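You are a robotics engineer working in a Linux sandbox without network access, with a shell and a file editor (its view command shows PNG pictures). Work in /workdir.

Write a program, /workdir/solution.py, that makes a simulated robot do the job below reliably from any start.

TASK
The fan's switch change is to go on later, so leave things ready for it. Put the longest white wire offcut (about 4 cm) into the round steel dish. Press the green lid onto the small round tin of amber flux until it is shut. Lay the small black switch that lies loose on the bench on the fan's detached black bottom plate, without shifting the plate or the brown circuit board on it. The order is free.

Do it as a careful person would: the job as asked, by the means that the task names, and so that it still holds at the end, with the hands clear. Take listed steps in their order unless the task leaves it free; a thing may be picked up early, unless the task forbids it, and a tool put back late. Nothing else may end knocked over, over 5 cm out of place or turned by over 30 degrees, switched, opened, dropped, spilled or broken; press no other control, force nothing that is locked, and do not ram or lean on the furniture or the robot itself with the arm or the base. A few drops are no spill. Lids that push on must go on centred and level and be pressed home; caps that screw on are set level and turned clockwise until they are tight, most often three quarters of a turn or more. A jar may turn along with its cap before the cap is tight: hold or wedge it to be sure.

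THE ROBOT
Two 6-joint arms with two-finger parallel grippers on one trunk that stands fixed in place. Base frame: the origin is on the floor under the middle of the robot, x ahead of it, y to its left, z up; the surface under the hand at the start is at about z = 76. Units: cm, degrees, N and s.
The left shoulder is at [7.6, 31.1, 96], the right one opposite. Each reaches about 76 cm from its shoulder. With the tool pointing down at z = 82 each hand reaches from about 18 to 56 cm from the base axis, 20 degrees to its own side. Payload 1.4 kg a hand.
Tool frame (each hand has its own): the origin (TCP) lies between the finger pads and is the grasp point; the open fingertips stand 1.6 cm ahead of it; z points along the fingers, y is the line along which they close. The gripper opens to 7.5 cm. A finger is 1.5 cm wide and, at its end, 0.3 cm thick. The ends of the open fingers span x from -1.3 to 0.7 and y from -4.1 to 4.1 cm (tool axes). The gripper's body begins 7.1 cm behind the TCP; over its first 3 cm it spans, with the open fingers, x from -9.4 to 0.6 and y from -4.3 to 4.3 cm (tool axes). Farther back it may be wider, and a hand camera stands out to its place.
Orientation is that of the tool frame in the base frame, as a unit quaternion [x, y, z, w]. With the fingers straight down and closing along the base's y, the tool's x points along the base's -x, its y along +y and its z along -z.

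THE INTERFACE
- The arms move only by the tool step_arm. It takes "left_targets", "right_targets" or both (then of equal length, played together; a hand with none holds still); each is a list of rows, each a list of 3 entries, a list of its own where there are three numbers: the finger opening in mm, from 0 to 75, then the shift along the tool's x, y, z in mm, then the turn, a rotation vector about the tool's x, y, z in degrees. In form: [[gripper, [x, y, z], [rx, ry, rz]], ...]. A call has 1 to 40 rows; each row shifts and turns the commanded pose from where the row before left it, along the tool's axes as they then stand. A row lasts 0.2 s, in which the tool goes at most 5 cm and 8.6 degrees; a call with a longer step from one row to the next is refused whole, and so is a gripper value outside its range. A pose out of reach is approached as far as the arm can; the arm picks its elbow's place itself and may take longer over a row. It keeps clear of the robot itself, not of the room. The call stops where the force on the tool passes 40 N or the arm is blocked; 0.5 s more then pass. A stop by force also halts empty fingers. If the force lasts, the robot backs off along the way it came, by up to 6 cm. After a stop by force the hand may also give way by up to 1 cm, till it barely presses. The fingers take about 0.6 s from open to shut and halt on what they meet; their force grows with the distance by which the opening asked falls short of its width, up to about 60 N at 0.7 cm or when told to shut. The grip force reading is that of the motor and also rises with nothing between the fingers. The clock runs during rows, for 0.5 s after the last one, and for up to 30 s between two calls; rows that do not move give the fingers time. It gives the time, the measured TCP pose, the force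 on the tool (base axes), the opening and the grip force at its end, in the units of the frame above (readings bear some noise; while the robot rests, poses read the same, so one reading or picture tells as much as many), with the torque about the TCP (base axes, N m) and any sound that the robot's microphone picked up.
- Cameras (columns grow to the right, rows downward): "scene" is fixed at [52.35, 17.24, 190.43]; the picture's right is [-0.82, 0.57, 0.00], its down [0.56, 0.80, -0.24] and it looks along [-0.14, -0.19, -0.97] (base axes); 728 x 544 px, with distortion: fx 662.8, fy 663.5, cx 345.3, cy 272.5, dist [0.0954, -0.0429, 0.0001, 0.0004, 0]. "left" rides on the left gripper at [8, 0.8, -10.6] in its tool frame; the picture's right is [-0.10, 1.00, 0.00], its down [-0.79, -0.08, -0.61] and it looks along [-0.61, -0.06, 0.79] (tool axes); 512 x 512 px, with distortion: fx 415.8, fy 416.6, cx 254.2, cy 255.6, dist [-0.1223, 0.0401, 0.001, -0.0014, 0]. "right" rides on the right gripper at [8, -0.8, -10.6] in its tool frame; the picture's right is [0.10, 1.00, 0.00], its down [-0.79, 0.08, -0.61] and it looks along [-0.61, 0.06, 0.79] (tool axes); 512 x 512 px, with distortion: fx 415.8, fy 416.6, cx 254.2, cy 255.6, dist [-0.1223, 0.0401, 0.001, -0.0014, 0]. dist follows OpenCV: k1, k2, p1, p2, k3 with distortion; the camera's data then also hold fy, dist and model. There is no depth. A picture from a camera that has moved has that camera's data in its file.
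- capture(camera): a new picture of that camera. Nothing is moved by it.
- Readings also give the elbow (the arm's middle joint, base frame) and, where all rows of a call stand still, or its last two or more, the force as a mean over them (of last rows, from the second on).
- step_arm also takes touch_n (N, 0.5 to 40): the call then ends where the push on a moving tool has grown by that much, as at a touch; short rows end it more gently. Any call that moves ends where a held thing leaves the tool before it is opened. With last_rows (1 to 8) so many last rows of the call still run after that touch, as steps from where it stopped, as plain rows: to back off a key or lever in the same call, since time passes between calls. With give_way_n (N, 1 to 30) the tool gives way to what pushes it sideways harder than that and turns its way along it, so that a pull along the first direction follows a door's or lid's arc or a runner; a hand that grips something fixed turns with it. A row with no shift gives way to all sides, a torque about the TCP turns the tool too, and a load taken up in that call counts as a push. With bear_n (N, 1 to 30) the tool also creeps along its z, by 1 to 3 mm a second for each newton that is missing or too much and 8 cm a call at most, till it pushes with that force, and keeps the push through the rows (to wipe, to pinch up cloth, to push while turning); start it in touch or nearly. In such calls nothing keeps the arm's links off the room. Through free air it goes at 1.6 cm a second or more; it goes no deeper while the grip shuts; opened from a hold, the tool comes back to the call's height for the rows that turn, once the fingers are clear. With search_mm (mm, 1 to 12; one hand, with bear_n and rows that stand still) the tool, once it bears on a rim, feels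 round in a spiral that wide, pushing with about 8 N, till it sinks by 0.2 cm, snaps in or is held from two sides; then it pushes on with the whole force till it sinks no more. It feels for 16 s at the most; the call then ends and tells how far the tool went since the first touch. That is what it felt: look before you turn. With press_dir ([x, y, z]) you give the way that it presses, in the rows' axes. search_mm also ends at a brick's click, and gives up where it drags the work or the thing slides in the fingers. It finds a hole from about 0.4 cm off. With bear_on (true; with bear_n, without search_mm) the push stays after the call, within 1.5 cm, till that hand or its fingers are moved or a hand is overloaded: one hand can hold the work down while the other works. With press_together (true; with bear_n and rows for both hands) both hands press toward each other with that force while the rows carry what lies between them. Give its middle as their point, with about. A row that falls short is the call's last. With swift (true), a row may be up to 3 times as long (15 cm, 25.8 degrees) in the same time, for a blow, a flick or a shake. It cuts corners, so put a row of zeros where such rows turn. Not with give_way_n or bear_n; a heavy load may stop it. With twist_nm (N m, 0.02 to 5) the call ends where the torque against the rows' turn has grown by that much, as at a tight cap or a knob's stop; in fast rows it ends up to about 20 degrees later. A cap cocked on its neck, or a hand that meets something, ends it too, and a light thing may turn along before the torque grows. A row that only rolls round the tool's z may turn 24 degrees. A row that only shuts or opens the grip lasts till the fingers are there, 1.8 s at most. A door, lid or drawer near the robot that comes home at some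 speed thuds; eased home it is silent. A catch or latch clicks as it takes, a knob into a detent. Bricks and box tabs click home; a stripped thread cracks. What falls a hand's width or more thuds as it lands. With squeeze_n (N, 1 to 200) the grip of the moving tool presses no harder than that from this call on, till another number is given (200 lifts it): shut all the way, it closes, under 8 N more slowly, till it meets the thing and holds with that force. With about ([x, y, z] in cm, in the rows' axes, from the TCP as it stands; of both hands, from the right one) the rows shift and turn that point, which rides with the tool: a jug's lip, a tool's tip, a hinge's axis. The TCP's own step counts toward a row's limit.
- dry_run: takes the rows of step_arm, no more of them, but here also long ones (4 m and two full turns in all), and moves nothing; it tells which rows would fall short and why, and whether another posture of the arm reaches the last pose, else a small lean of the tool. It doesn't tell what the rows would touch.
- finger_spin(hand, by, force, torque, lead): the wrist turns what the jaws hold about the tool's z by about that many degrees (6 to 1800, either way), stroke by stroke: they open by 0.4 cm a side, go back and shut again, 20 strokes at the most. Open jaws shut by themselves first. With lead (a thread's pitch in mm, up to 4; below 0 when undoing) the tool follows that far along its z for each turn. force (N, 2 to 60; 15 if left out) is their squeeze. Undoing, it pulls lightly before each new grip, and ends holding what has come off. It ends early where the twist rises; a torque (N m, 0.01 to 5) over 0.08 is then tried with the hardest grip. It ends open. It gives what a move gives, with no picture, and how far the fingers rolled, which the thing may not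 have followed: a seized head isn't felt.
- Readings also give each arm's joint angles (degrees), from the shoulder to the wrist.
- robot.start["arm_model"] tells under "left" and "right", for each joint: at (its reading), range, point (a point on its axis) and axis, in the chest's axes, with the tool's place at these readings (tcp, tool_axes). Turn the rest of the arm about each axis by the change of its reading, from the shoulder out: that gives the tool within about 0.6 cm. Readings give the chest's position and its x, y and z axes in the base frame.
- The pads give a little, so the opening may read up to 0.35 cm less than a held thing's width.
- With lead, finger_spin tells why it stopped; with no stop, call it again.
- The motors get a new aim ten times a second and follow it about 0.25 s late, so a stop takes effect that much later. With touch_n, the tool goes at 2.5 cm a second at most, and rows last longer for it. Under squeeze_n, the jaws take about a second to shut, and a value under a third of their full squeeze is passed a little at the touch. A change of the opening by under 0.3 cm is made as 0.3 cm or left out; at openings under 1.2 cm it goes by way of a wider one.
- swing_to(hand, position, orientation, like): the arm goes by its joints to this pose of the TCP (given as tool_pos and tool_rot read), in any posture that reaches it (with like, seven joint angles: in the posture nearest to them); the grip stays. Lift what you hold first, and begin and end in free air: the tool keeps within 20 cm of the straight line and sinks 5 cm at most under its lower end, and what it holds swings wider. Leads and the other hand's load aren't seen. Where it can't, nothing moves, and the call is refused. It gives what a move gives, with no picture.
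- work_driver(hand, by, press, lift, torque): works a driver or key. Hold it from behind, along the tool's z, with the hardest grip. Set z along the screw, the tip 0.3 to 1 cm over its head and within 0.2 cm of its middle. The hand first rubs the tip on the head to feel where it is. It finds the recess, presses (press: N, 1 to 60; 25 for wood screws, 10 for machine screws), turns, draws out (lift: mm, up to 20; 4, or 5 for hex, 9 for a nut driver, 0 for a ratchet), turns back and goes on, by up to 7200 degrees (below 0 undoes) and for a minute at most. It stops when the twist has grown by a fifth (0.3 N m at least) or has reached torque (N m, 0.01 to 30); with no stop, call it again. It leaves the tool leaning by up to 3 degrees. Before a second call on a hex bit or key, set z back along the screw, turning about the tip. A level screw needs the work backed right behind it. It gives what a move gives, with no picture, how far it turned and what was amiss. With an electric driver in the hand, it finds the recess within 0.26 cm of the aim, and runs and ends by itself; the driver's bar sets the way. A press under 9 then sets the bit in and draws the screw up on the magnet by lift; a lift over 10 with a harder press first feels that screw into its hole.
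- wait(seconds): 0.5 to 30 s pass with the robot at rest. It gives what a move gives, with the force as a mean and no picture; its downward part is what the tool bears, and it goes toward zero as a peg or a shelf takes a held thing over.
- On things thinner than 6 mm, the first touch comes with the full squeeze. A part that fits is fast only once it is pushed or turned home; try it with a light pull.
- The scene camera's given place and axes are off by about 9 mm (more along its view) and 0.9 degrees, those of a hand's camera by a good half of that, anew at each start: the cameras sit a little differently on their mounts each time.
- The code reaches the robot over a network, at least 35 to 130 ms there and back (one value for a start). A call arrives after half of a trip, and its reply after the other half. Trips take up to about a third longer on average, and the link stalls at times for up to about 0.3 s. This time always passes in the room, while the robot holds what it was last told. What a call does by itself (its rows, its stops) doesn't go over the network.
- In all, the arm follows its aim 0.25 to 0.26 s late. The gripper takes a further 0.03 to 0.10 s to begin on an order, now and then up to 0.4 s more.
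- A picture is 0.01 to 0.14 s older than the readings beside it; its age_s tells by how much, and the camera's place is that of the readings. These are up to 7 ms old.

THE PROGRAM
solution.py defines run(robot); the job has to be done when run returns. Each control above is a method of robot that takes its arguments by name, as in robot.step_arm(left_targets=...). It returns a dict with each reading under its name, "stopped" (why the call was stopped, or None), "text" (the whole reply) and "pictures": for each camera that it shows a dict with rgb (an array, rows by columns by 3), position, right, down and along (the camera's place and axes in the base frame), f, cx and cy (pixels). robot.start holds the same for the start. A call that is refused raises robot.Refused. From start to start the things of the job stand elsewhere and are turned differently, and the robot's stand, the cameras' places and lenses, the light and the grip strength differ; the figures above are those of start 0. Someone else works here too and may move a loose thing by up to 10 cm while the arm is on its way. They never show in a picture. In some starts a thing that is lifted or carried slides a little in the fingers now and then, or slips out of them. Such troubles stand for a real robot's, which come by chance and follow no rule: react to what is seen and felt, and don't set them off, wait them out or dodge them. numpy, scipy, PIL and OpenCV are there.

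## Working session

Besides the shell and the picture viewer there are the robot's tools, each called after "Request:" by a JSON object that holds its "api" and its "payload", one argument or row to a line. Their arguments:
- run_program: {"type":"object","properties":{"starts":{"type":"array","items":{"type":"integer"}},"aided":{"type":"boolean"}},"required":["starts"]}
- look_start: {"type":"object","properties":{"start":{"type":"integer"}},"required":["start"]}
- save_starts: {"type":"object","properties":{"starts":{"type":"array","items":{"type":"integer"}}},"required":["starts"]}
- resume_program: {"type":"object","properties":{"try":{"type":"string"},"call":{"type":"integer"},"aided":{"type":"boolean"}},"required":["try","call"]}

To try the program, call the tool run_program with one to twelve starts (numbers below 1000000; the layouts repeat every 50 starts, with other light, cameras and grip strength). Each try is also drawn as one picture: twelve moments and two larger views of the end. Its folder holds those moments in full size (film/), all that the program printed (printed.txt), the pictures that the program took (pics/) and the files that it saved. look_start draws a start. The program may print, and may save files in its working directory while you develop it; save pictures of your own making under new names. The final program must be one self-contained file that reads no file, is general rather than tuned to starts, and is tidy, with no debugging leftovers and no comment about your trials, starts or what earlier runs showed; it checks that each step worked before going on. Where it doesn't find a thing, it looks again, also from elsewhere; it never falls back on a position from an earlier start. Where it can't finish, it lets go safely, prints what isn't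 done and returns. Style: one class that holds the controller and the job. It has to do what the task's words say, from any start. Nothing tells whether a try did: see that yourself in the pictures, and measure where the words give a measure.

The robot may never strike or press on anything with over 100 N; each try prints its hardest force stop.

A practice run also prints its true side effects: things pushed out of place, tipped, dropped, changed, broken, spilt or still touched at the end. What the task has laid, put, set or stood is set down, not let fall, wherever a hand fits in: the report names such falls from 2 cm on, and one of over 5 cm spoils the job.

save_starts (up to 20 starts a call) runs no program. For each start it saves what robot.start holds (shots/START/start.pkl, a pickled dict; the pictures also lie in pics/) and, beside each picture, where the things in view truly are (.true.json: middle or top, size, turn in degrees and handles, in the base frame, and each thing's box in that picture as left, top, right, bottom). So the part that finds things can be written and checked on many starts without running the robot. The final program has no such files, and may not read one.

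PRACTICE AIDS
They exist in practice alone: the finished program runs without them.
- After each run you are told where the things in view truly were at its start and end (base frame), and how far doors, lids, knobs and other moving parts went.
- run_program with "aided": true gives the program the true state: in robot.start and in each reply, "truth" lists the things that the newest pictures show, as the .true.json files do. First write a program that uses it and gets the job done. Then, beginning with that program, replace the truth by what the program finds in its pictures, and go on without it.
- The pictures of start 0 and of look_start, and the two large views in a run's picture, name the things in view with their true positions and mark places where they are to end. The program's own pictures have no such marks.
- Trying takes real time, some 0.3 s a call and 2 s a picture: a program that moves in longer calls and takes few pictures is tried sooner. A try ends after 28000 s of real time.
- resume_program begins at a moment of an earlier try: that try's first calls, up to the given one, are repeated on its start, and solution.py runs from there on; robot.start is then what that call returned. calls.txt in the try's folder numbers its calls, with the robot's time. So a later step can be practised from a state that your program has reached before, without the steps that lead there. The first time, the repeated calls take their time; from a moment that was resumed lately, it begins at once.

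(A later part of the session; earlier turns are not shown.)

```bash
cd /workdir && sed -n 1,420p solution.py
```

```text
"""Leave the bench ready for the fan's switch change.

The longest white wire offcut goes into the steel dish, the loose switch onto the fan's bottom plate, and the
green lid is pressed onto the flux tin. The scene camera tells roughly where things are; a hand's own camera
and the touch of the bench bring the fingers onto them. Units are cm, degrees and N, in the base frame.
"""
from itertools import product
from types import SimpleNamespace

import cv2
import numpy as np
from scipy.spatial.transform import Rotation

BENCH_Z = 76.0
UP = np.array([0.0, 0.0, 1.0])
MIRROR = np.array([1.0, -1.0, 1.0])
SIDES = {"left": 1.0, "right": -1.0}
HALF_TURN, FULL_TURN = np.arange(0, 180, 5), np.arange(-180, 180, 5)

# The hand, in tool axes (y from a finger's inner face): the fingertips, the outline of a finger as the
# hand's camera sees it, and points that span the bulk of a finger and of the camera's underside.
TIP = np.array([0.0, 0.0, 1.6])
FINGER = np.array([[-3.6, 0.06, -2.1], [-0.66, -0.04, 1.45], [0.5, 0.0, 1.6],
                   [0.62, 0.21, 1.59], [0.72, 0.65, -1.25], [0.85, 1.7, -4.0]])
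FINGER_BULK = np.array([[x, y, z]
                        for z, back, thick in ((1.6, -0.7, 0.3), (0.2, -1.9, 0.5), (-1.3, -3.1, 0.7),
                                               (-2.7, -4.3, 1.2), (-4.0, -5.6, 1.7), (-7.1, -9.4, 3.0))
                        for x in (back, back / 2, 0.8) for y in (0.0, thick)])
CAMERA_BULK = np.array([[x, y, -8.8] for x in (5.5, 10.3) for y in (-3.0, 0.0, 3.0)])

# The lid's profile (radius, height over its lower edge), the tin's rim, the dish and the offcut.
LID_PROFILE = np.array([[2.88, 0.0], [2.88, 0.6], [2.72, 0.8]])
RIM_RADIUS, RIM_HEIGHT = 2.67, 1.8
DISH_RADIUS, DISH_HEIGHT, DISH_FLOOR = 7.4, 4.1, 1.5
WIRE_LENGTH, WIRE_RADIUS = 3.7, 0.22
WIRE_SHAPE = np.array(list(product((-1, 1), (-1, 1), (0,)))) * [WIRE_LENGTH / 2, WIRE_RADIUS, 0.0]

# The switch (x toward the button, from where it is gripped): body, bright cover, flange and button.
# It rests on its pins, a side or its cover (roll, dip of the button, how much such a match counts),
# with its axis SWITCH_MIDDLE over the ground.
SWITCH_PARTS = [np.array(list(product((-1.08, 0.3), (-0.49, 0.49), (-0.35, 0.44)))),
                np.array(list(product((-0.88, 0.3), (-0.5, 0.5), (0.42,)))),
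                np.array(list(product((0.33, 0.43), (-0.7, 0.7), (-0.4, 0.6)))),
                np.array([[x, 0.38 * np.cos(a), 0.38 * np.sin(a)]
                          for x in (1.0, 1.7) for a in np.arange(8) * np.pi / 4])]
SWITCH_DIP, SWITCH_MIDDLE = 16.0, 0.6
SWITCH_RESTS = ((0, SWITCH_DIP, 1.0), (90, -9.0, 0.92), (-90, -9.0, 0.92), (180, -6.0, 0.88))

# The bottom plate in its own axes (z over the bench): its outline where the fan and the board leave it
# free, lines along the board and across the raised housing, the housing's corner with the three vents
# in it, and the clear patch beside them.
PLATE_OUTLINE = np.array([[x, y, 1.2] for x, y in (
    (9.8, -3.0), (9.9, 0.0), (9.65, 4.0), (9.05, 8.1), (4.5, 9.55), (0.0, 10.15),
    (-4.5, 9.6), (-9.1, 8.15), (-9.85, 4.0), (-10.15, 0.0), (-9.7, -4.0), (-8.7, -7.0))])
BOARD_LINE = np.array([[2.0, -4.2, 4.2], [-4.0, -9.0, 4.2]])
HOUSING_LINE = np.array([[-3.5, -3.0, 3.7], [-3.5, 6.0, 3.7]])
HOUSING_CORNER = np.array([[-3.0, 7.6, 4.0], [-7.4, 7.6, 4.0], [-7.4, 2.5, 4.0]])
VENTS = [np.array([[x, y + side, 4.0] for x, side in ((-6.4, -0.16), (-6.4, 0.16), (-7.15, 0.16),
                                                      (-7.15, -0.16), (-6.4, -0.16))])
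         for y in (6.1, 5.41, 4.72)]
CLEAR_PATCH = np.array([-3.5, 4.6, 4.0])

# Where to look for small things, large things and fallen things (middle, half sizes), and what the hands keep
# clear of: the robot's front, and the torch and the sockets (how far to the plate's right they begin, how high).
NEAR_AREA = (np.array([39.0, 0.0]), np.array([20.0, 40.0]))
FAR_AREA = (np.array([50.0, 0.0]), np.array([22.0, 36.0]))
WHOLE_AREA = (np.array([45.0, 0.0]), np.array([26.0, 35.0]))
ROBOT_FRONT, ROBOT_TOP = 15.5, 91.0
CLUTTER = ((20.5, 5.0), (33.0, 11.5))

PARK = np.array([25.0, 48.0, 98.4])
TRAVEL_Z = BENCH_Z + 13.0
SQUEEZE = 15.0
PRESS_FORCE = 33.0
MOST_EFFORT = 15.0
TRIES = 8


# Geometry

def unit(v):
    v = np.asarray(v, float)
    return v / np.linalg.norm(v, axis=-1, keepdims=True)


def turn(rotvec):
    return Rotation.from_rotvec(rotvec).as_matrix()


def turn_between(start, end):
    """Rotation vector (base axes) that takes one orientation to another."""
    return Rotation.from_matrix(end @ np.swapaxes(start, -1, -2)).as_rotvec()


def tool_axes(yaw, pitch=0.0, lean=0.0):
    """Fingers down with the camera behind them, pitched toward the heading `yaw` and leaning to its left."""
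    angles = np.stack(np.broadcast_arrays(yaw, np.negative(pitch), lean), axis=-1)
    return Rotation.from_euler("ZYX", angles, degrees=True).as_matrix() * [-1.0, 1.0, -1.0]


def wrap(degrees):
    return (degrees + 180.0) % 360.0 - 180.0


def heading(v):
    return float(np.degrees(np.arctan2(v[1], v[0])))


def along(degrees):
    return np.array([np.cos(np.radians(degrees)), np.sin(np.radians(degrees)), 0.0])


def polyline(corners, spacing):
    """Points spread over a polyline, and the line's direction at each."""
    points, tangents = [], []
    corners = np.asarray(corners, float)
    for a, b in zip(corners[:-1], corners[1:]):
        n = max(1, int(round(np.linalg.norm(b - a) / spacing)))
        points.append(a + np.outer((np.arange(n) + 0.5) / n, b - a))
        tangents.append(np.tile(unit(b - a), (n, 1)))
    return np.vstack(points), np.vstack(tangents)


# Pictures, and outlines in them

def make_view(picture):
    """A picture with its lens and pose. `hidden` marks pixels that show the robot."""
    axes = np.column_stack([picture["right"], picture["down"], picture["along"]])
    rgb = np.asarray(picture["rgb"], np.float32)
    lens = np.array([[picture["f"], 0, picture["cx"]], [0, picture.get("fy", picture["f"]), picture["cy"]], [0, 0, 1]])
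    return SimpleNamespace(rgb=rgb, grey=rgb.mean(axis=2), lens=lens,
                           dist=np.array(picture.get("dist", [0] * 5), float),
                           place=np.array(picture["position"], float),
                           axes=Rotation.from_matrix(axes).as_matrix(),
                           hidden=np.zeros(rgb.shape[:2], np.float32))


def project(view, points):
    q = (np.asarray(points, float) - view.place) @ view.axes
    depth = np.maximum(q[..., 2], 1e-3)
    x, y = np.clip(q[..., 0] / depth, -2, 2), np.clip(q[..., 1] / depth, -2, 2)
    k1, k2, p1, p2, k3 = view.dist
    r2 = np.minimum(x * x + y * y, 1.2)
    gain = 1 + r2 * (k1 + r2 * (k2 + r2 * k3))
    u = x * gain + 2 * p1 * x * y + p2 * (r2 + 2 * x * x)
    v = y * gain + 2 * p2 * x * y + p1 * (r2 + 2 * y * y)
    return np.stack([u, v], axis=-1) * np.diag(view.lens)[:2] + view.lens[:2, 2]


def sample(image, pixels, outside=None):
    pixels = np.asarray(pixels, np.float32)
    grid = pixels if pixels.ndim == 3 else pixels.reshape(1, -1, 2)
    border = cv2.BORDER_REPLICATE if outside is None else cv2.BORDER_CONSTANT
    values = cv2.remap(image, grid, None, cv2.INTER_LINEAR, borderMode=border, borderValue=outside or 0)
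    return values.reshape(pixels.shape[:-1] + image.shape[2:])


def in_sight(view, pixels):
    return sample(view.hidden, pixels, outside=1.0) < 0.01


def edge_pixels(view, points, tangents):
    """Pixels of an outline, and its normals in the picture (to the right of its course)."""
    pixels = project(view, points)
    course = unit(project(view, points + 0.01 * tangents) - pixels + 1e-12)
    return pixels, np.stack([-course[..., 1], course[..., 0]], axis=-1)


def edge_strength(image, pixels, normals, gap=1.5):
    return sample(image, pixels + gap * normals) - sample(image, pixels - gap * normals)


def fit_outline(view, image, outline, guess, leeway, reaches, least, ridge=False):
    """Fit a model's outline to the steps (or bright lines) of an image.

    `outline(x)` gives pixels and normals that point to the brighter side; `leeway` is how far
    each parameter may stray from `guess`. Gives the parameters, and for each outline point
    whether it is in sight and whether an edge of at least `least` was found on it.
    """
    guess = np.asarray(guess, float)
    x = guess.copy()
    for reach in reaches:
        pixels, normals = outline(x)
        steps = np.arange(-reach, reach + 0.01, 0.5)
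        probes = pixels[:, None] + steps[None, :, None] * normals[:, None]
        side = normals[:, None]
        if ridge:
            response = sample(image, probes) - 0.5 * (sample(image, probes + 2.5 * side)
                                                      + sample(image, probes - 2.5 * side))
        else:
            response = edge_strength(image, probes, side, 1.0)
        best = np.argmax(response * (1 - 0.4 * (steps / reach) ** 2), axis=1).clip(1, len(steps) - 2)
        before, peak, after = (response[np.arange(len(best)), best + k] for k in (-1, 0, 1))
        shift = steps[best] + np.clip(0.25 * (after - before) / np.maximum(2 * peak - before - after, 1e-6), -0.5, 0.5)
        found = pixels + shift[:, None] * normals
        seen = in_sight(view, found)
        used = seen & (peak > least)
        if used.sum() < 8:
            return x, seen, np.zeros_like(seen)
        scale = max(0.6, reach / 5)
        for _ in range(4):
            def misfit(p):
                return ((outline(p)[0] - found) * normals).sum(axis=1)
            error = misfit(x)
            slopes = np.column_stack([(misfit(x + 1e-3 * d) - error) * 1e3 for d in np.diag(leeway)])
            weighted = slopes.T * (used / (scale ** 2 + error ** 2))
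            step = np.linalg.solve(weighted @ slopes + np.eye(len(x)), weighted @ error + (x - guess) / leeway)
            x = x - leeway * step
    return x, seen, used & (np.abs(misfit(x)) < 1.2)


# The hand cameras, the lid and the rim of the tin

def moved_view(view, shift, rotvec=(0.0, 0.0, 0.0)):
    return SimpleNamespace(**{**vars(view), "place": view.place + shift, "axes": turn(rotvec) @ view.axes})


def log_grey(view, blur=0.8):
    return cv2.GaussianBlur(np.log(view.grey + 10), (0, 0), blur)


def fit_camera_mount(view, opening):
    """Correct a hand camera's pose (given in tool axes) by the fingers that it sees."""
    points, tangents = polyline(FINGER + [0, opening / 2, 0], 0.2)
    points, tangents = np.vstack([points, points * MIRROR]), np.vstack([-tangents, tangents * MIRROR])
    image = log_grey(view)
    span = np.arange(-1.8, 1.81, 0.2)
    shifts = np.stack(np.meshgrid(span, span, span), axis=-1).reshape(-1, 3)
    pixels, normals = edge_pixels(view, points[None, ::2] - shifts[:, None], tangents[None, ::2])
    shift = shifts[np.clip(edge_strength(image, pixels, normals, 4), -0.3, 0.3).mean(axis=1).argmax()]
    x, _, on_edge = fit_outline(view, image, lambda p: edge_pixels(moved_view(view, p[:3], p[3:]), points, tangents),
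                                np.r_[shift, 0, 0, 0], np.repeat([0.5, 0.006], 3), (8, 4, 2), 0.04)
    return moved_view(view, x[:3], x[3:]), on_edge.mean()


def hide(view, outline, border):
    pixels = outline.round().astype(np.int32)
    cv2.fillPoly(view.hidden, [pixels], 1.0)
    cv2.polylines(view.hidden, [pixels], True, 1.0, border)


def hide_gripper(view, position, axes, opening):
    outline = np.vstack([FINGER[0] + [-2.5, 0, -3], FINGER, FINGER[-1] + [0.1, 1.1, -1.5]]) + [0, opening / 2, 0]
    body = np.array([[0.7, -9, -5.5], [0.7, 0, -5.5], [0.7, 9, -5.5], [0.7, 9, -7.5], [0.7, -9, -7.5], [0.7, -9, -5.5]])
    for shape in (outline, outline * MIRROR, body):
        hide(view, project(view, position + polyline(shape, 0.1)[0] @ axes.T), 5)
    view.hidden[int(0.85 * len(view.hidden)):] = 1.0


def circle(x, radius, height=0.0, count=96):
    """A circle round x[:3], tilted by x[3:5], and its direction (clockwise from above)."""
    angles = np.linspace(0, 2 * np.pi, count, endpoint=False)
    radial = np.column_stack([np.cos(angles), np.sin(angles), np.zeros(count)])
    axes = turn([x[3], x[4], 0.0])
    return x[:3] + (radius * radial + height * UP) @ axes.T, np.cross(radial, UP) @ axes.T


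def normal_of(x):
    return turn([x[3], x[4], 0.0]) @ UP


def greenness(rgb):
    return (rgb[..., 1] - 0.5 * (rgb[..., 0] + rgb[..., 2])) / (rgb.sum(axis=-1) + 40)


def lid_outline(view, x):
    """The lid's silhouette: at each bearing, the outermost of its profile's circles."""
    rings = [edge_pixels(view, *circle(x, radius, height)) for radius, height in LID_PROFILE]
    pixels, inward = np.array([ring[0] for ring in rings]), rings[1][1]
    outermost = (pixels * inward).sum(axis=2).argmin(axis=0)
    return pixels[outermost, np.arange(len(inward))], inward


def fit_lid(view, guess, leeway=(1.0, 1.0, 1.0, 0.08, 0.08)):
    """The lid's pose (middle of its lower edge, two tilts), and the share of its outline found."""
    image = greenness(cv2.GaussianBlur(view.rgb, (0, 0), 0.8))
    x, _, on_edge = fit_outline(view, image, lambda p: lid_outline(view, p), guess, np.array(leeway),
                                (16, 10, 5, 3, 2), 0.012)
    return x, on_edge.mean()


def fit_rim(view, guess, leeway, reaches):
    """The pose of the tin's bright rim, and the share of it found."""
    image = np.log(cv2.GaussianBlur(view.rgb[..., 1] + 2 * view.rgb[..., 2], (0, 0), 0.8) + 60)
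    x, _, on_edge = fit_outline(view, image, lambda p: edge_pixels(view, *circle(p, RIM_RADIUS)), guess,
                                np.array(leeway), reaches, 0.06, ridge=True)
    return x, on_edge.mean()


# Finding things in a picture laid flat

def plan_view(view, centre, half, cell, height):
    """The picture laid flat on the level `height` over the bench; rows run along x, columns along y."""
    xs, ys = (c + np.arange(-h, h + cell / 2, cell) for c, h in zip(centre[:2], np.broadcast_to(half, 2)))
    grid = np.stack(np.meshgrid(xs, ys, [BENCH_Z + height], indexing="ij"), axis=-1)[:, :, 0]
    pixels = project(view, grid)
    return SimpleNamespace(rgb=sample(view.rgb, pixels), seen=in_sight(view, pixels), grid=grid, cell=cell)


def stencil(plan, reach):
    span = np.arange(-round(reach / plan.cell), round(reach / plan.cell) + 1) * plan.cell
    return np.meshgrid(span, span, indexing="ij")


def mean_over(plan, image, shape, least=0.4):
    """The mean of the seen part of an image under a shape, at every place; NaN where too little is seen."""
    kernel, seen = (shape / shape.sum()).astype(np.float32), plan.seen.astype(np.float32)
    share = cv2.filter2D(seen, -1, kernel, borderType=cv2.BORDER_CONSTANT)
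    total = cv2.filter2D(image.astype(np.float32) * seen, -1, kernel, borderType=cv2.BORDER_CONSTANT)
    return np.where(share > least, total / np.maximum(share, least), np.nan)


def disc_and_surround(plan, image, radius, ring):
    """The mean over a disc, and the highest mean among eight sectors of a ring round it."""
    u, v = stencil(plan, ring[1])
    distance, sector = np.hypot(u, v), np.floor(np.arctan2(v, u) / (np.pi / 4)) % 8
    around = [mean_over(plan, image, (distance > ring[0]) & (distance < ring[1]) & (sector == k)) for k in range(8)]
    return mean_over(plan, image, distance < radius), np.fmax.reduce(around)


def edge_field(plan, faint, blur=0.8, sharp=False):
    """Each cell's edge direction as a doubled angle, so that it doesn't matter which side is brighter.

    With `sharp`, soft shadows and reflections are left out.
    """
    image = cv2.GaussianBlur(np.log(plan.rgb + 10), (0, 0), blur)
    if sharp:
        image -= cv2.GaussianBlur(image, (0, 0), 4 * blur)
    gx, gy = cv2.Sobel(image, cv2.CV_32F, 0, 1) / 8, cv2.Sobel(image, cv2.CV_32F, 1, 0) / 8
    weight = plan.seen / ((gx * gx + gy * gy).mean(axis=2) + faint ** 2)
    return [(part.mean(axis=2) * weight).astype(np.float32) for part in (gx * gx - gy * gy, 2 * gx * gy)]


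def outline_score(plan, field, points, normals):
    """At every place: how well the edges follow an outline laid there (1 at best)."""
    cells = np.round(points[:, :2] / plan.cell).astype(int)
    pad, doubled = np.abs(cells).max(), 2 * np.arctan2(normals[:, 1], normals[:, 0])
    score = 0.0
    for part, weights in zip(field, (np.cos(doubled), np.sin(doubled))):
        kernel = np.zeros((2 * pad + 1, 2 * pad + 1), np.float32)
        np.add.at(kernel, tuple((cells + pad).T), weights / len(points))
        score = score + cv2.filter2D(part, -1, kernel, borderType=cv2.BORDER_CONSTANT)
    return score


def peaks(plan, score, least, apart=3.0, count=5):
    """The best places of a score map, best first."""
    score, found = np.nan_to_num(score, nan=-9.0), []
    while len(found) < count and score.max() > least:
        place = plan.grid[np.unravel_index(score.argmax(), score.shape)]
        found.append(sighting(place, score=score.max()))
        score[np.linalg.norm(plan.grid - place, axis=-1) < apart] = -9.0
    return found


def sighting(position, yaw=0.0, score=0.0, foot=BENCH_Z, tilt=(0.0, 0.0)):
    """Where a thing stands (z is that of its foot), its heading, how well it was seen and how it seems tilted.

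    It is `certain` to be there where the scene camera saw it arrive, and `tracked` once a hand camera has seen it.
    """
    return SimpleNamespace(position=np.array([position[0], position[1], foot]), yaw=float(yaw), score=float(score),
                           tilt=np.array([tilt[0], tilt[1], 0.0]), certain=False, tracked=False)


def find_lid(view, centre, half):
    plan = plan_view(view, centre, half, 0.2, 0.6)
    red, green, blue = np.log(plan.rgb + 15).transpose(2, 0, 1)
    hue = np.minimum(green - red, 3 * (green - blue)).clip(-0.1, 0.35)
    inside, around = disc_and_surround(plan, hue, 2.7, (3.3, 4.3))
    return peaks(plan, inside - around, 0.08)


def find_tin(view, centre, half):
    """Round, amber things of the tin's size; glare can wash the amber out."""
    plan = plan_view(view, centre, np.add(half, 3.0), 0.2, RIM_HEIGHT)
    red, green, blue = np.log(plan.rgb + 15).transpose(2, 0, 1)
    amber = np.minimum(red - blue, 2 * (green - blue)).clip(0.0, 0.6)
    inside, around = disc_and_surround(plan, amber, 2.4, (2.9, 3.9))
    warm = disc_and_surround(plan, red - green, 2.4, (2.9, 3.9))[0] > 0.0
    rim = circle(np.zeros(5), RIM_RADIUS)[0]
    return peaks(plan, warm * (outline_score(plan, edge_field(plan, 0.08), rim, rim) + 0.5 * (inside - around)), 0.4)


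def find_wire(view, centre, half):
    """Straight pale bars of the offcut's length and thickness; its thin tail is left out."""
    plan = plan_view(view, centre, half, 0.08, WIRE_RADIUS)
    image = cv2.GaussianBlur(np.log(plan.rgb[..., 1:].mean(axis=2) + 15), (0, 0), 0.8)
    image = cv2.morphologyEx(image, cv2.MORPH_OPEN, np.ones((3, 3), np.uint8))
    ridge = cv2.morphologyEx(image, cv2.MORPH_TOPHAT, cv2.getStructuringElement(cv2.MORPH_ELLIPSE, (13, 13)))
    crest = cv2.dilate(ridge, np.ones((15, 15), np.uint8))
    bars = (ridge > 0.48 * crest) & (ridge > 0.08) & plan.seen
    _, labels, stats, _ = cv2.connectedComponentsWithStats(bars.astype(np.uint8))
    found = []
    for label in np.flatnonzero(np.abs(stats[:, cv2.CC_STAT_AREA] * plan.cell ** 2 - 1.7) < 1.0):
        points = plan.grid[labels == label][:, :2]
        spread, directions = np.linalg.eigh(np.cov(points.T))
        width, length = np.sqrt(12 * spread)
        if abs(length - WIRE_LENGTH) < 0.7 and 0.25 < width < 0.7:
            found.append(sighting(points.mean(axis=0), heading(directions[:, 1]), ridge[labels == label].mean()))
    return sorted(found, key=lambda seen: -seen.score)


def find_switch(view, centre, half):
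    """Small things that stand out from the bare bench all round them."""
    plan = plan_view(view, centre, np.add(half, 3.0), 0.15, 0.6)
    grey = cv2.GaussianBlur(plan.rgb.mean(axis=2), (0, 0), 0.7)
    usual = np.median(grey[plan.seen]) if plan.seen.any() else 0
    ground = cv2.medianBlur(np.where(plan.seen, grey, usual).astype(np.uint8), 27)
    contrast = np.abs(np.log((grey + 10) / (ground + 10.0)))
    inside, around = disc_and_surround(plan, (contrast - 0.15).clip(0, 0.5), 1.4, (2.0, 3.0))
    within = (np.abs(plan.grid[..., :2] - centre[:2]) <= half).all(axis=-1)
    return peaks(plan, np.where(within, inside.clip(0, 0.12) + 0.1 * inside - 4 * around, 0), 0.01, count=8)


def find_changes(view, earlier, centre, half):
    """Small patches in which two pictures of a fixed camera differ."""
    plan, before = (plan_view(picture, centre, half, 0.2, 1.0) for picture in (view, earlier))
    change = cv2.GaussianBlur(np.log((plan.rgb + 25) / (before.rgb + 25)), (0, 0), 0.8)
    change = np.abs(change - cv2.GaussianBlur(change, (0, 0), 8)).max(axis=2)
    disc = np.hypot(*stencil(plan, 1.6)) < 1.6
```

```bash
cd /workdir && sed -n 420,820p solution.py
```

```text
    disc = np.hypot(*stencil(plan, 1.6)) < 1.6
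    return peaks(plan, mean_over(plan, (change - 0.06).clip(0, 0.2), disc), 0.008, apart=4.0, count=8)


def placed(points, x):
    """Points of a model that stands at x[:3] and heads x[3] degrees."""
    return x[:3] + np.asarray(points, float) @ turn(np.radians(x[3]) * UP).T


def shape_outline(view, parts, place, yaw):
    """The edges of convex parts as this camera sees them on the level of `place`, and their normals."""
    lines = []
    for part in parts:
        corners = placed(part, np.r_[place, yaw])
        flat = view.place + (corners - view.place) * ((place[2] - view.place[2]) / (corners[:, 2:] - view.place[2]))
        hull = cv2.convexHull((flat - place)[:, :2].astype(np.float32))[:, 0]
        lines.append(polyline(np.vstack([hull, hull[:1]]), 0.08))
    points, tangents = (np.vstack(part) for part in zip(*lines))
    return points, tangents[:, ::-1] * [1, -1]


def match_shape(view, parts, middle, half, yaws):
    """Place and heading of a small thing whose middle lies within `half` of this one, seen from close by."""
    plan = plan_view(view, middle, half + 2.0, 0.045, middle[2] - BENCH_Z)
    field = edge_field(plan, 0.02, 1.0, sharp=True)
    within = np.linalg.norm(plan.grid - middle, axis=-1) < half
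    found = [sighting(middle)]
    for yaw in yaws:
        score = within * outline_score(plan, field, *shape_outline(view, parts, middle, yaw))
        found += [sighting(seen.position, yaw, seen.score) for seen in peaks(plan, score, 0.0, count=1)]
    return max(found, key=lambda seen: seen.score)


def match_wire(view, foot, half, yaws=HALF_TURN):
    return match_shape(view, [WIRE_SHAPE], foot + WIRE_RADIUS * UP, half, yaws)


def match_switch(view, foot, half, yaws=FULL_TURN):
    """The best match among the ways in which the switch can rest."""
    found = []
    for roll, dip, weight in SWITCH_RESTS:
        axes = Rotation.from_euler("xy", [roll, dip], degrees=True)
        body, cover, flange, button = (axes.apply(part) for part in SWITCH_PARTS)
        tops = [part[np.argsort(-part[:, 2])[:4]] for part in (body if roll else cover, flange)]
        found.append(match_shape(view, [body, button] + tops, foot + SWITCH_MIDDLE * UP, half, yaws))
        found[-1].score *= weight
    return max(found, key=lambda seen: seen.score)


def find_dish(view, centre, half):
    """Round rims of the dish's size."""
    plan = plan_view(view, centre, np.add(half, DISH_RADIUS), 0.2, DISH_HEIGHT)
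    rim = circle(np.zeros(5), DISH_RADIUS)[0]
    return peaks(plan, outline_score(plan, edge_field(plan, 0.04), rim, rim), 0.3, apart=8.0)


def find_plate(view, centre, half):
    """The black plate by its outline; the brown board on it tells which way round it lies."""
    plan = plan_view(view, centre, np.add(half, 11.0), 0.3, PLATE_OUTLINE[0, 2])
    field, (points, tangents) = edge_field(plan, 0.12), polyline(PLATE_OUTLINE, 0.3)
    found = []
    for yaw in range(-180, 180, 3):
        pose = np.array([0, 0, 0, yaw])
        score = outline_score(plan, field, placed(points, pose), placed(np.cross(tangents, UP), pose))
        for seen in peaks(plan, score, 0.35, count=1):
            marks = [sample(view.rgb, project(view, placed(polyline(line, 0.2)[0], np.r_[seen.position, yaw])))
                     for line in (BOARD_LINE, HOUSING_LINE)]
            brown, black = (np.median(np.log((rgb[:, 0] + 10) / (rgb[:, 1] + 10))) for rgb in marks)
            found.append(sighting(seen.position, yaw, seen.score + np.clip(brown - black, -0.15, 0.15)))
    return sorted(found, key=lambda seen: -seen.score)[:1]


def match_housing(view, plate, half):
    """The plate's pose from close by, by its housing's corner and vents; their size tells how far off they are."""
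    middle = np.array([-6.0, 5.4, CLEAR_PATCH[2]])
    lines = [polyline(HOUSING_CORNER, 0.15)] + [polyline(vent, 0.07) for vent in VENTS]
    points, tangents = (np.vstack(part) for part in zip(*lines))
    found = [sighting(plate.position, plate.yaw)]
    for rise in np.arange(-1.5, 2.1, 0.25):
        plan = plan_view(view, placed(middle, np.r_[plate.position, plate.yaw]), half + 3.0, 0.07, middle[2] + rise)
        field = edge_field(plan, 0.05, 0.8)
        for yaw in plate.yaw + np.arange(-12, 13, 3):
            pose = np.array([0, 0, 0, yaw])
            score = outline_score(plan, field, placed(points - middle, pose), placed(np.cross(tangents, UP), pose))
            for seen in peaks(plan, score, 0.0, count=1):
                found.append(sighting(seen.position - placed(middle, pose), yaw, seen.score, BENCH_Z + rise))
    return max(found, key=lambda seen: seen.score)


# Spotting things from close by, within `half` of where they were last seen

def spot_wire(view, near, half):
    if near.tracked or near.certain:
        best = match_wire(view, near.position, half, near.yaw + (np.arange(-9, 10, 3) if near.tracked else HALF_TURN))
        return best if best.score > 0.55 else None
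    return next((seen for seen in find_wire(view, near.position, half + WIRE_LENGTH / 2) if seen.score > 0.3), None)


def spot_switch(view, near, half):
    if near.tracked:
        best = match_switch(view, near.position, half, near.yaw + np.arange(-15, 16, 5))
        return best if best.score > 0.28 else None
    places = [] if near.certain else [seen.position for seen in find_switch(view, near.position, half)[:3]]
    best = max([match_switch(view, place, 2.0) for place in places]
               + [match_switch(view, near.position, half if near.certain else 2.0)], key=lambda seen: seen.score)
    return best if best.score > 0.38 else None


def spot_lid(view, near, half):
    places = [near.position] + [seen.position for seen in find_lid(view, near.position, half + 3.0)[:2]]
    x, found = max((fit_lid(view, np.r_[place, 0, 0]) for place in places), key=lambda fit: fit[1])
    return sighting(x, 0.0, found, x[2], x[3:]) if found > 0.6 else None


def spot_tin(view, near, half):
    places = [near.position] + [seen.position for seen in find_tin(view, near.position, half)[:2]]
    fits = [fit_rim(view, np.r_[place + RIM_HEIGHT * UP, near.tilt[:2]], (1.0, 1.0, 0.6, 0.01, 0.01), (12, 8, 4, 2))
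            for place in places]
    x, found = max(fits, key=lambda fit: fit[1])
    return sighting(x, 0.0, found, x[2] - RIM_HEIGHT, x[3:]) if found > 0.3 else None


def spot_dish(view, near, half):
    return next((seen for seen in find_dish(view, near.position, half) if seen.score > 0.36), None)


def spot_plate(view, near, half):
    seen = match_housing(view, near, half)
    return seen if seen.score > 0.45 else None


def kind(find, spot, area, radius, height, hollow=0.0, opening=3.0, width=0.0):
    """How a thing is found from afar and spotted from close by, the room that it takes, and how it is held."""
    return SimpleNamespace(**locals())


KINDS = {"plate": kind(find_plate, spot_plate, FAR_AREA, 10.5, 4.0),
         "dish": kind(find_dish, spot_dish, FAR_AREA, 7.5, DISH_HEIGHT, hollow=5.5),
         "lid": kind(find_lid, spot_lid, NEAR_AREA, 2.9, 0.8, opening=7.5, width=5.8),
         "tin": kind(find_tin, spot_tin, NEAR_AREA, 2.7, RIM_HEIGHT),
         "wire": kind(find_wire, spot_wire, NEAR_AREA, 2.0, 0.4, opening=2.0, width=0.4),
         "switch": kind(find_switch, spot_switch, NEAR_AREA, 1.8, 1.5, opening=3.2, width=1.2)}


# What an arm can reach

def arm_pose(model, joints):
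    """Fingertip positions, tool axes and Jacobians (chest's axes) for rows of joint angles in degrees."""
    rotation, shift = np.tile(np.eye(3), (len(joints), 1, 1)), np.zeros((len(joints), 3))
    hinges = []
    for axis, point, angle in zip(model["axis"], model["point"], np.radians(joints - model["at"]).T):
        axis, point = rotation @ axis, rotation @ point + shift
        hinge = turn(axis * angle[:, None])
        rotation, shift = hinge @ rotation, point + np.einsum("nij,nj->ni", hinge, shift - point)
        hinges.append((axis, point))
    axes = rotation @ np.transpose(model["tool_axes"])
    tips = rotation @ model["tcp"] + shift + axes @ TIP
    columns = [np.hstack([np.cross(axis, tips - point), 20 * axis]) for axis, point in hinges]
    return tips, axes, np.stack(columns, axis=-1)


def arm_strain(model, tip, axes):
    """How near its limits the arm is with the fingertips at `tip` (chest's axes), for rows of tool axes.

    0 is at ease; out of reach is infinite.
    """
    shoulder, wrist = np.array(model["point"])[[0, 4]]
    joints = np.tile(np.array(model["at"], float), (len(axes), 1))
    joints[:, 0] += model["axis"][0][2] * wrap(heading(tip - shoulder) - heading(wrist - shoulder))
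    joints[:, -1] = 0.0
    low, high = np.transpose(model["range"])
    for _ in range(25):
        tips, now, jacobian = arm_pose(model, joints)
        error = np.hstack([tip - tips, 20 * turn_between(now, axes)])[..., None]
        across = np.swapaxes(jacobian, 1, 2)
        step = np.degrees(np.linalg.solve(across @ jacobian + np.eye(7), across @ error)[..., 0])
        joints = np.clip(joints + step / np.maximum(np.abs(step).max(axis=1, keepdims=True) / 25, 1), low, high)
    room = np.minimum(joints - low, high - joints)
    room[:, 3] = (room[:, 3] - 12) / 2
    room = room[:, high > low].min(axis=1)
    return np.where((np.abs(error).max(axis=(1, 2)) < 0.1) & (room > 2), (np.maximum(20 - room, 0) / 10) ** 2, np.inf)


def hand_points(tip, axes, opening):
    """Points that span the hand's bulk, for rows of tool axes."""
    finger = FINGER_BULK + [0, opening / 2, 0]
    return tip + (np.vstack([finger, finger * MIRROR, CAMERA_BULK]) - TIP) @ np.swapaxes(axes, -1, -2)


def combinations(*angles):
    return [grid.ravel() for grid in np.meshgrid(*angles)]


def yaw_of(axes):
    return heading(axes[:, 1]) - 90.0


def pitch_of(axes):
    return float(np.degrees(np.arcsin(-axes[2, 0])))


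def slant(axes):
    """The way back along the fingers that rises by one."""
    return axes[:, 2] / axes[2, 2]


def gap(a, b):
    """The level distance between places."""
    return np.linalg.norm((a - b)[..., :2], axis=-1)


class Setback(Exception):
    """A step didn't go as it should; the job looks again and has another try."""


class OutOfReach(Setback):
    """This hand has no safe way to the place."""


class Job:
    """Drives the two arms, and does the job with them. Poses are those of the fingertips."""

    def __init__(self, robot):
        self.robot = robot
        self.reading = dict(robot.start)
        self.chest = np.array(robot.start["chest position"])
        self.models = robot.start["arm_model"]
        self.aim = {hand: self.pose(hand) for hand in SIDES}
        self.opening = {hand: self.width(hand) for hand in SIDES}
        self.mounts = {hand: self.calibrate(hand, robot.start["pictures"][hand]) for hand in SIDES}
        self.parked = set()
        self.things = {}
        self.last_survey = None
        self.strays = {}
        self.offsets = {}
        self.misses = {name: [] for name in KINDS}
        self.load = None
        self.done = set()
        self.open_tin = None
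        self.covered = False
        self.snapped = False

    # The job

    def run(self):
        steps = {"wire": (self.stow_wire, "the white wire offcut is not in the dish"),
                 "switch": (self.lay_switch, "the switch is not on the bottom plate"),
                 "lid": (self.shut_tin, "the flux tin is not shut")}
        faults = {}
        for name in list(steps) * TRIES:
            if name not in self.done:
                step, fault = steps[name]
                try:
                    self.tidy_up()
                    self.survey()
                    step()
                    self.done.add(name)
                except (Setback, self.robot.Refused) as setback:
                    faults[name] = f"{fault} ({setback})"
        self.tidy_up()
        undone = [fault for name, fault in faults.items() if name not in self.done]
        print("Not done: " + "; ".join(undone) if undone else "Done.")

    def stow_wire(self):
        hand = self.carrier("dish")
        if self.lies_on("wire", "dish"):
            return
        self.fetch(hand, "wire", self.wire_grips)
        axes = self.drop_axes(hand, "dish")
        self.bring(hand, "dish", axes, -3.0, 6.3)
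        self.sight("dish", self.look(hand), 5.0)
        self.set_down(hand, self.goal("dish") - along(yaw_of(axes)), axes)
        self.confirm(hand, "wire", "dish")

    def lay_switch(self):
        hand = self.carrier("plate")
        if self.lies_on("switch", "plate"):
            return
        self.fetch(hand, "switch", self.switch_grips)
        axes = self.drop_axes(hand, "plate")
        self.bring(hand, "plate", axes, -3.0, 7.3)
        self.sight("plate", self.look(hand), 5.0)
        self.set_down(hand, self.goal("plate"), axes)
        self.confirm(hand, "switch", "plate")

    def shut_tin(self):
        if self.snapped:
            return
        self.need("lid")
        lid = self.things["lid"].position
        self.covered = self.open_tin is not None and gap(lid, self.open_tin) < 4.5
        if self.covered:
            self.things["tin"] = sighting(self.open_tin)
            self.relay(self.nearer_hand(lid), "lid", self.lid_grips)
            raise Setback("the lid sat askew on the tin")
        self.need("tin")
        self.open_tin = self.things["tin"].position
        hand = min(SIDES, key=lambda side: gap(self.shoulder(side), self.open_tin) / 4
                   + min(self.seating_grips(side, self.things["lid"])[1].min(), MOST_EFFORT))
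        self.fetch(hand, "lid", self.seating_grips, self.lid_grips)
        self.seat_lid(hand)
        for _ in range(2):
            self.press_lid(hand)
            if self.snapped:
                return
        raise Setback("the lid didn't snap home")

    def confirm(self, hand, name, holder):
        """See from close by that a thing lies in the dish, or on the plate."""
        axes = self.aim[hand][1]
        for back, height in ((2.0, 4.5), (0.5, 7.0), (3.5, 6.0)):
            self.go(hand, self.goal(holder) + height * UP - back * along(yaw_of(axes)), axes)
            view = self.look(hand)
            seen = KINDS[holder].spot(view, self.things[holder], 5.0)
            if seen:
                self.things[holder] = seen
                match, half = (match_wire, 4.2) if name == "wire" else (match_switch, 1.8)
                if match(view, self.goal(holder), half).score > 0.34:
                    return
        raise Setback(f"the {name} wasn't seen where it belongs")

    def lies_on(self, name, holder):
        """Whether the scene camera has seen a thing arrive in the dish, or on the plate."""
        inside = 0.92 * KINDS[holder].radius
        return name in self.strays and gap(self.strays[name], self.things[holder].position) < inside

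    def tidy_up(self):
        """Put back whatever is held, and take both hands clear of the bench."""
        for attempt in range(4):
            try:
                if self.load and self.holding():
                    hand, (place, axes) = self.load.hand, self.load.home
                    if attempt:
                        place = self.clear_spot()
                        axes = tool_axes(self.bearing(hand, place), 8.0)
                    self.set_down(hand, place, axes)
                self.load = None
                for hand in SIDES:
                    self.park(hand)
                return
            except (Setback, self.robot.Refused):
                continue

    # Finding things

    def survey(self):
        """Find things in the scene camera, the large ones first, so that their parts aren't taken for small ones."""
        view = make_view(self.robot.capture(camera="scene")["pictures"]["scene"])
        self.things = {}
        for name, body in KINDS.items():
            if name == "lid" or name not in self.done:
                found = [seen for seen in body.find(view, *body.area) if all(
                    gap(seen.position, other.position) > KINDS[key].radius for key, other in self.things.items())]
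                if found:
                    self.things[name] = max(found, key=lambda seen: self.promise(name, seen))
        if self.last_survey:
            self.follow_strays(view, *self.last_survey)
        self.last_survey = view, {name: thing.position for name, thing in self.things.items()}

    def follow_strays(self, view, earlier, places):
        """A small thing that has left its place lies where else the picture has changed, on whatever ground.

        The circuit board is left out, as its lamps change by themselves.
        """
        changes = [seen.position for seen in find_changes(view, earlier, *WHOLE_AREA)]
        explained = [places[name] for name in ("lid", "tin", "wire", "switch") if name in places]
        if "plate" in self.things:
            explained += list(placed(BOARD_LINE, np.r_[self.things["plate"].position, self.things["plate"].yaw]))
        fresh = [change for change in changes if all(gap(change, place) > 4.0 for place in explained)]
        for name in {"wire", "switch"} - self.done:
            if fresh and name in places and any(gap(change, places[name]) < 3.0 for change in changes):
                self.strays[name] = fresh[0]
            if name in self.strays and self.looks_in_vain(name, self.strays[name]) < 2:
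                self.things[name] = sighting(self.strays[name])
                self.things[name].certain = True

    def promise(self, name, seen):
        """A find counts for less where a hand has looked in vain, and toward the borders of the search."""
        middle, half = KINDS[name].area
        outlying = np.linalg.norm(np.maximum(np.abs(seen.position[:2] - middle) - 0.75 * half, 0))
        return seen.score * 0.4 ** self.looks_in_vain(name, seen.position) * np.exp(-outlying / 6)

    def looks_in_vain(self, name, place):
        return sum(gap(missed, place) < 4.0 for missed in self.misses[name])

    def need(self, name):
        if name not in self.things or len(self.misses[name]) >= 3:
            self.search(name)

    def search(self, name):
        """Look for a thing with the hand cameras, all over the bench."""
        self.misses[name] = []
        self.things.pop(name, None)
        for hand, side in SIDES.items():
            for x, y in ((30, 24), (30, 8), (46, 8), (46, 24)):
                near = sighting((x, side * y))
                axes = tool_axes(self.bearing(hand, near.position), 10.0)
                self.travel(hand, np.array([x + 3.0, side * y, TRAVEL_Z]), axes)
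                seen = KINDS[name].spot(self.look(hand), near, 12.0)
                if seen:
                    self.things[name] = seen
```

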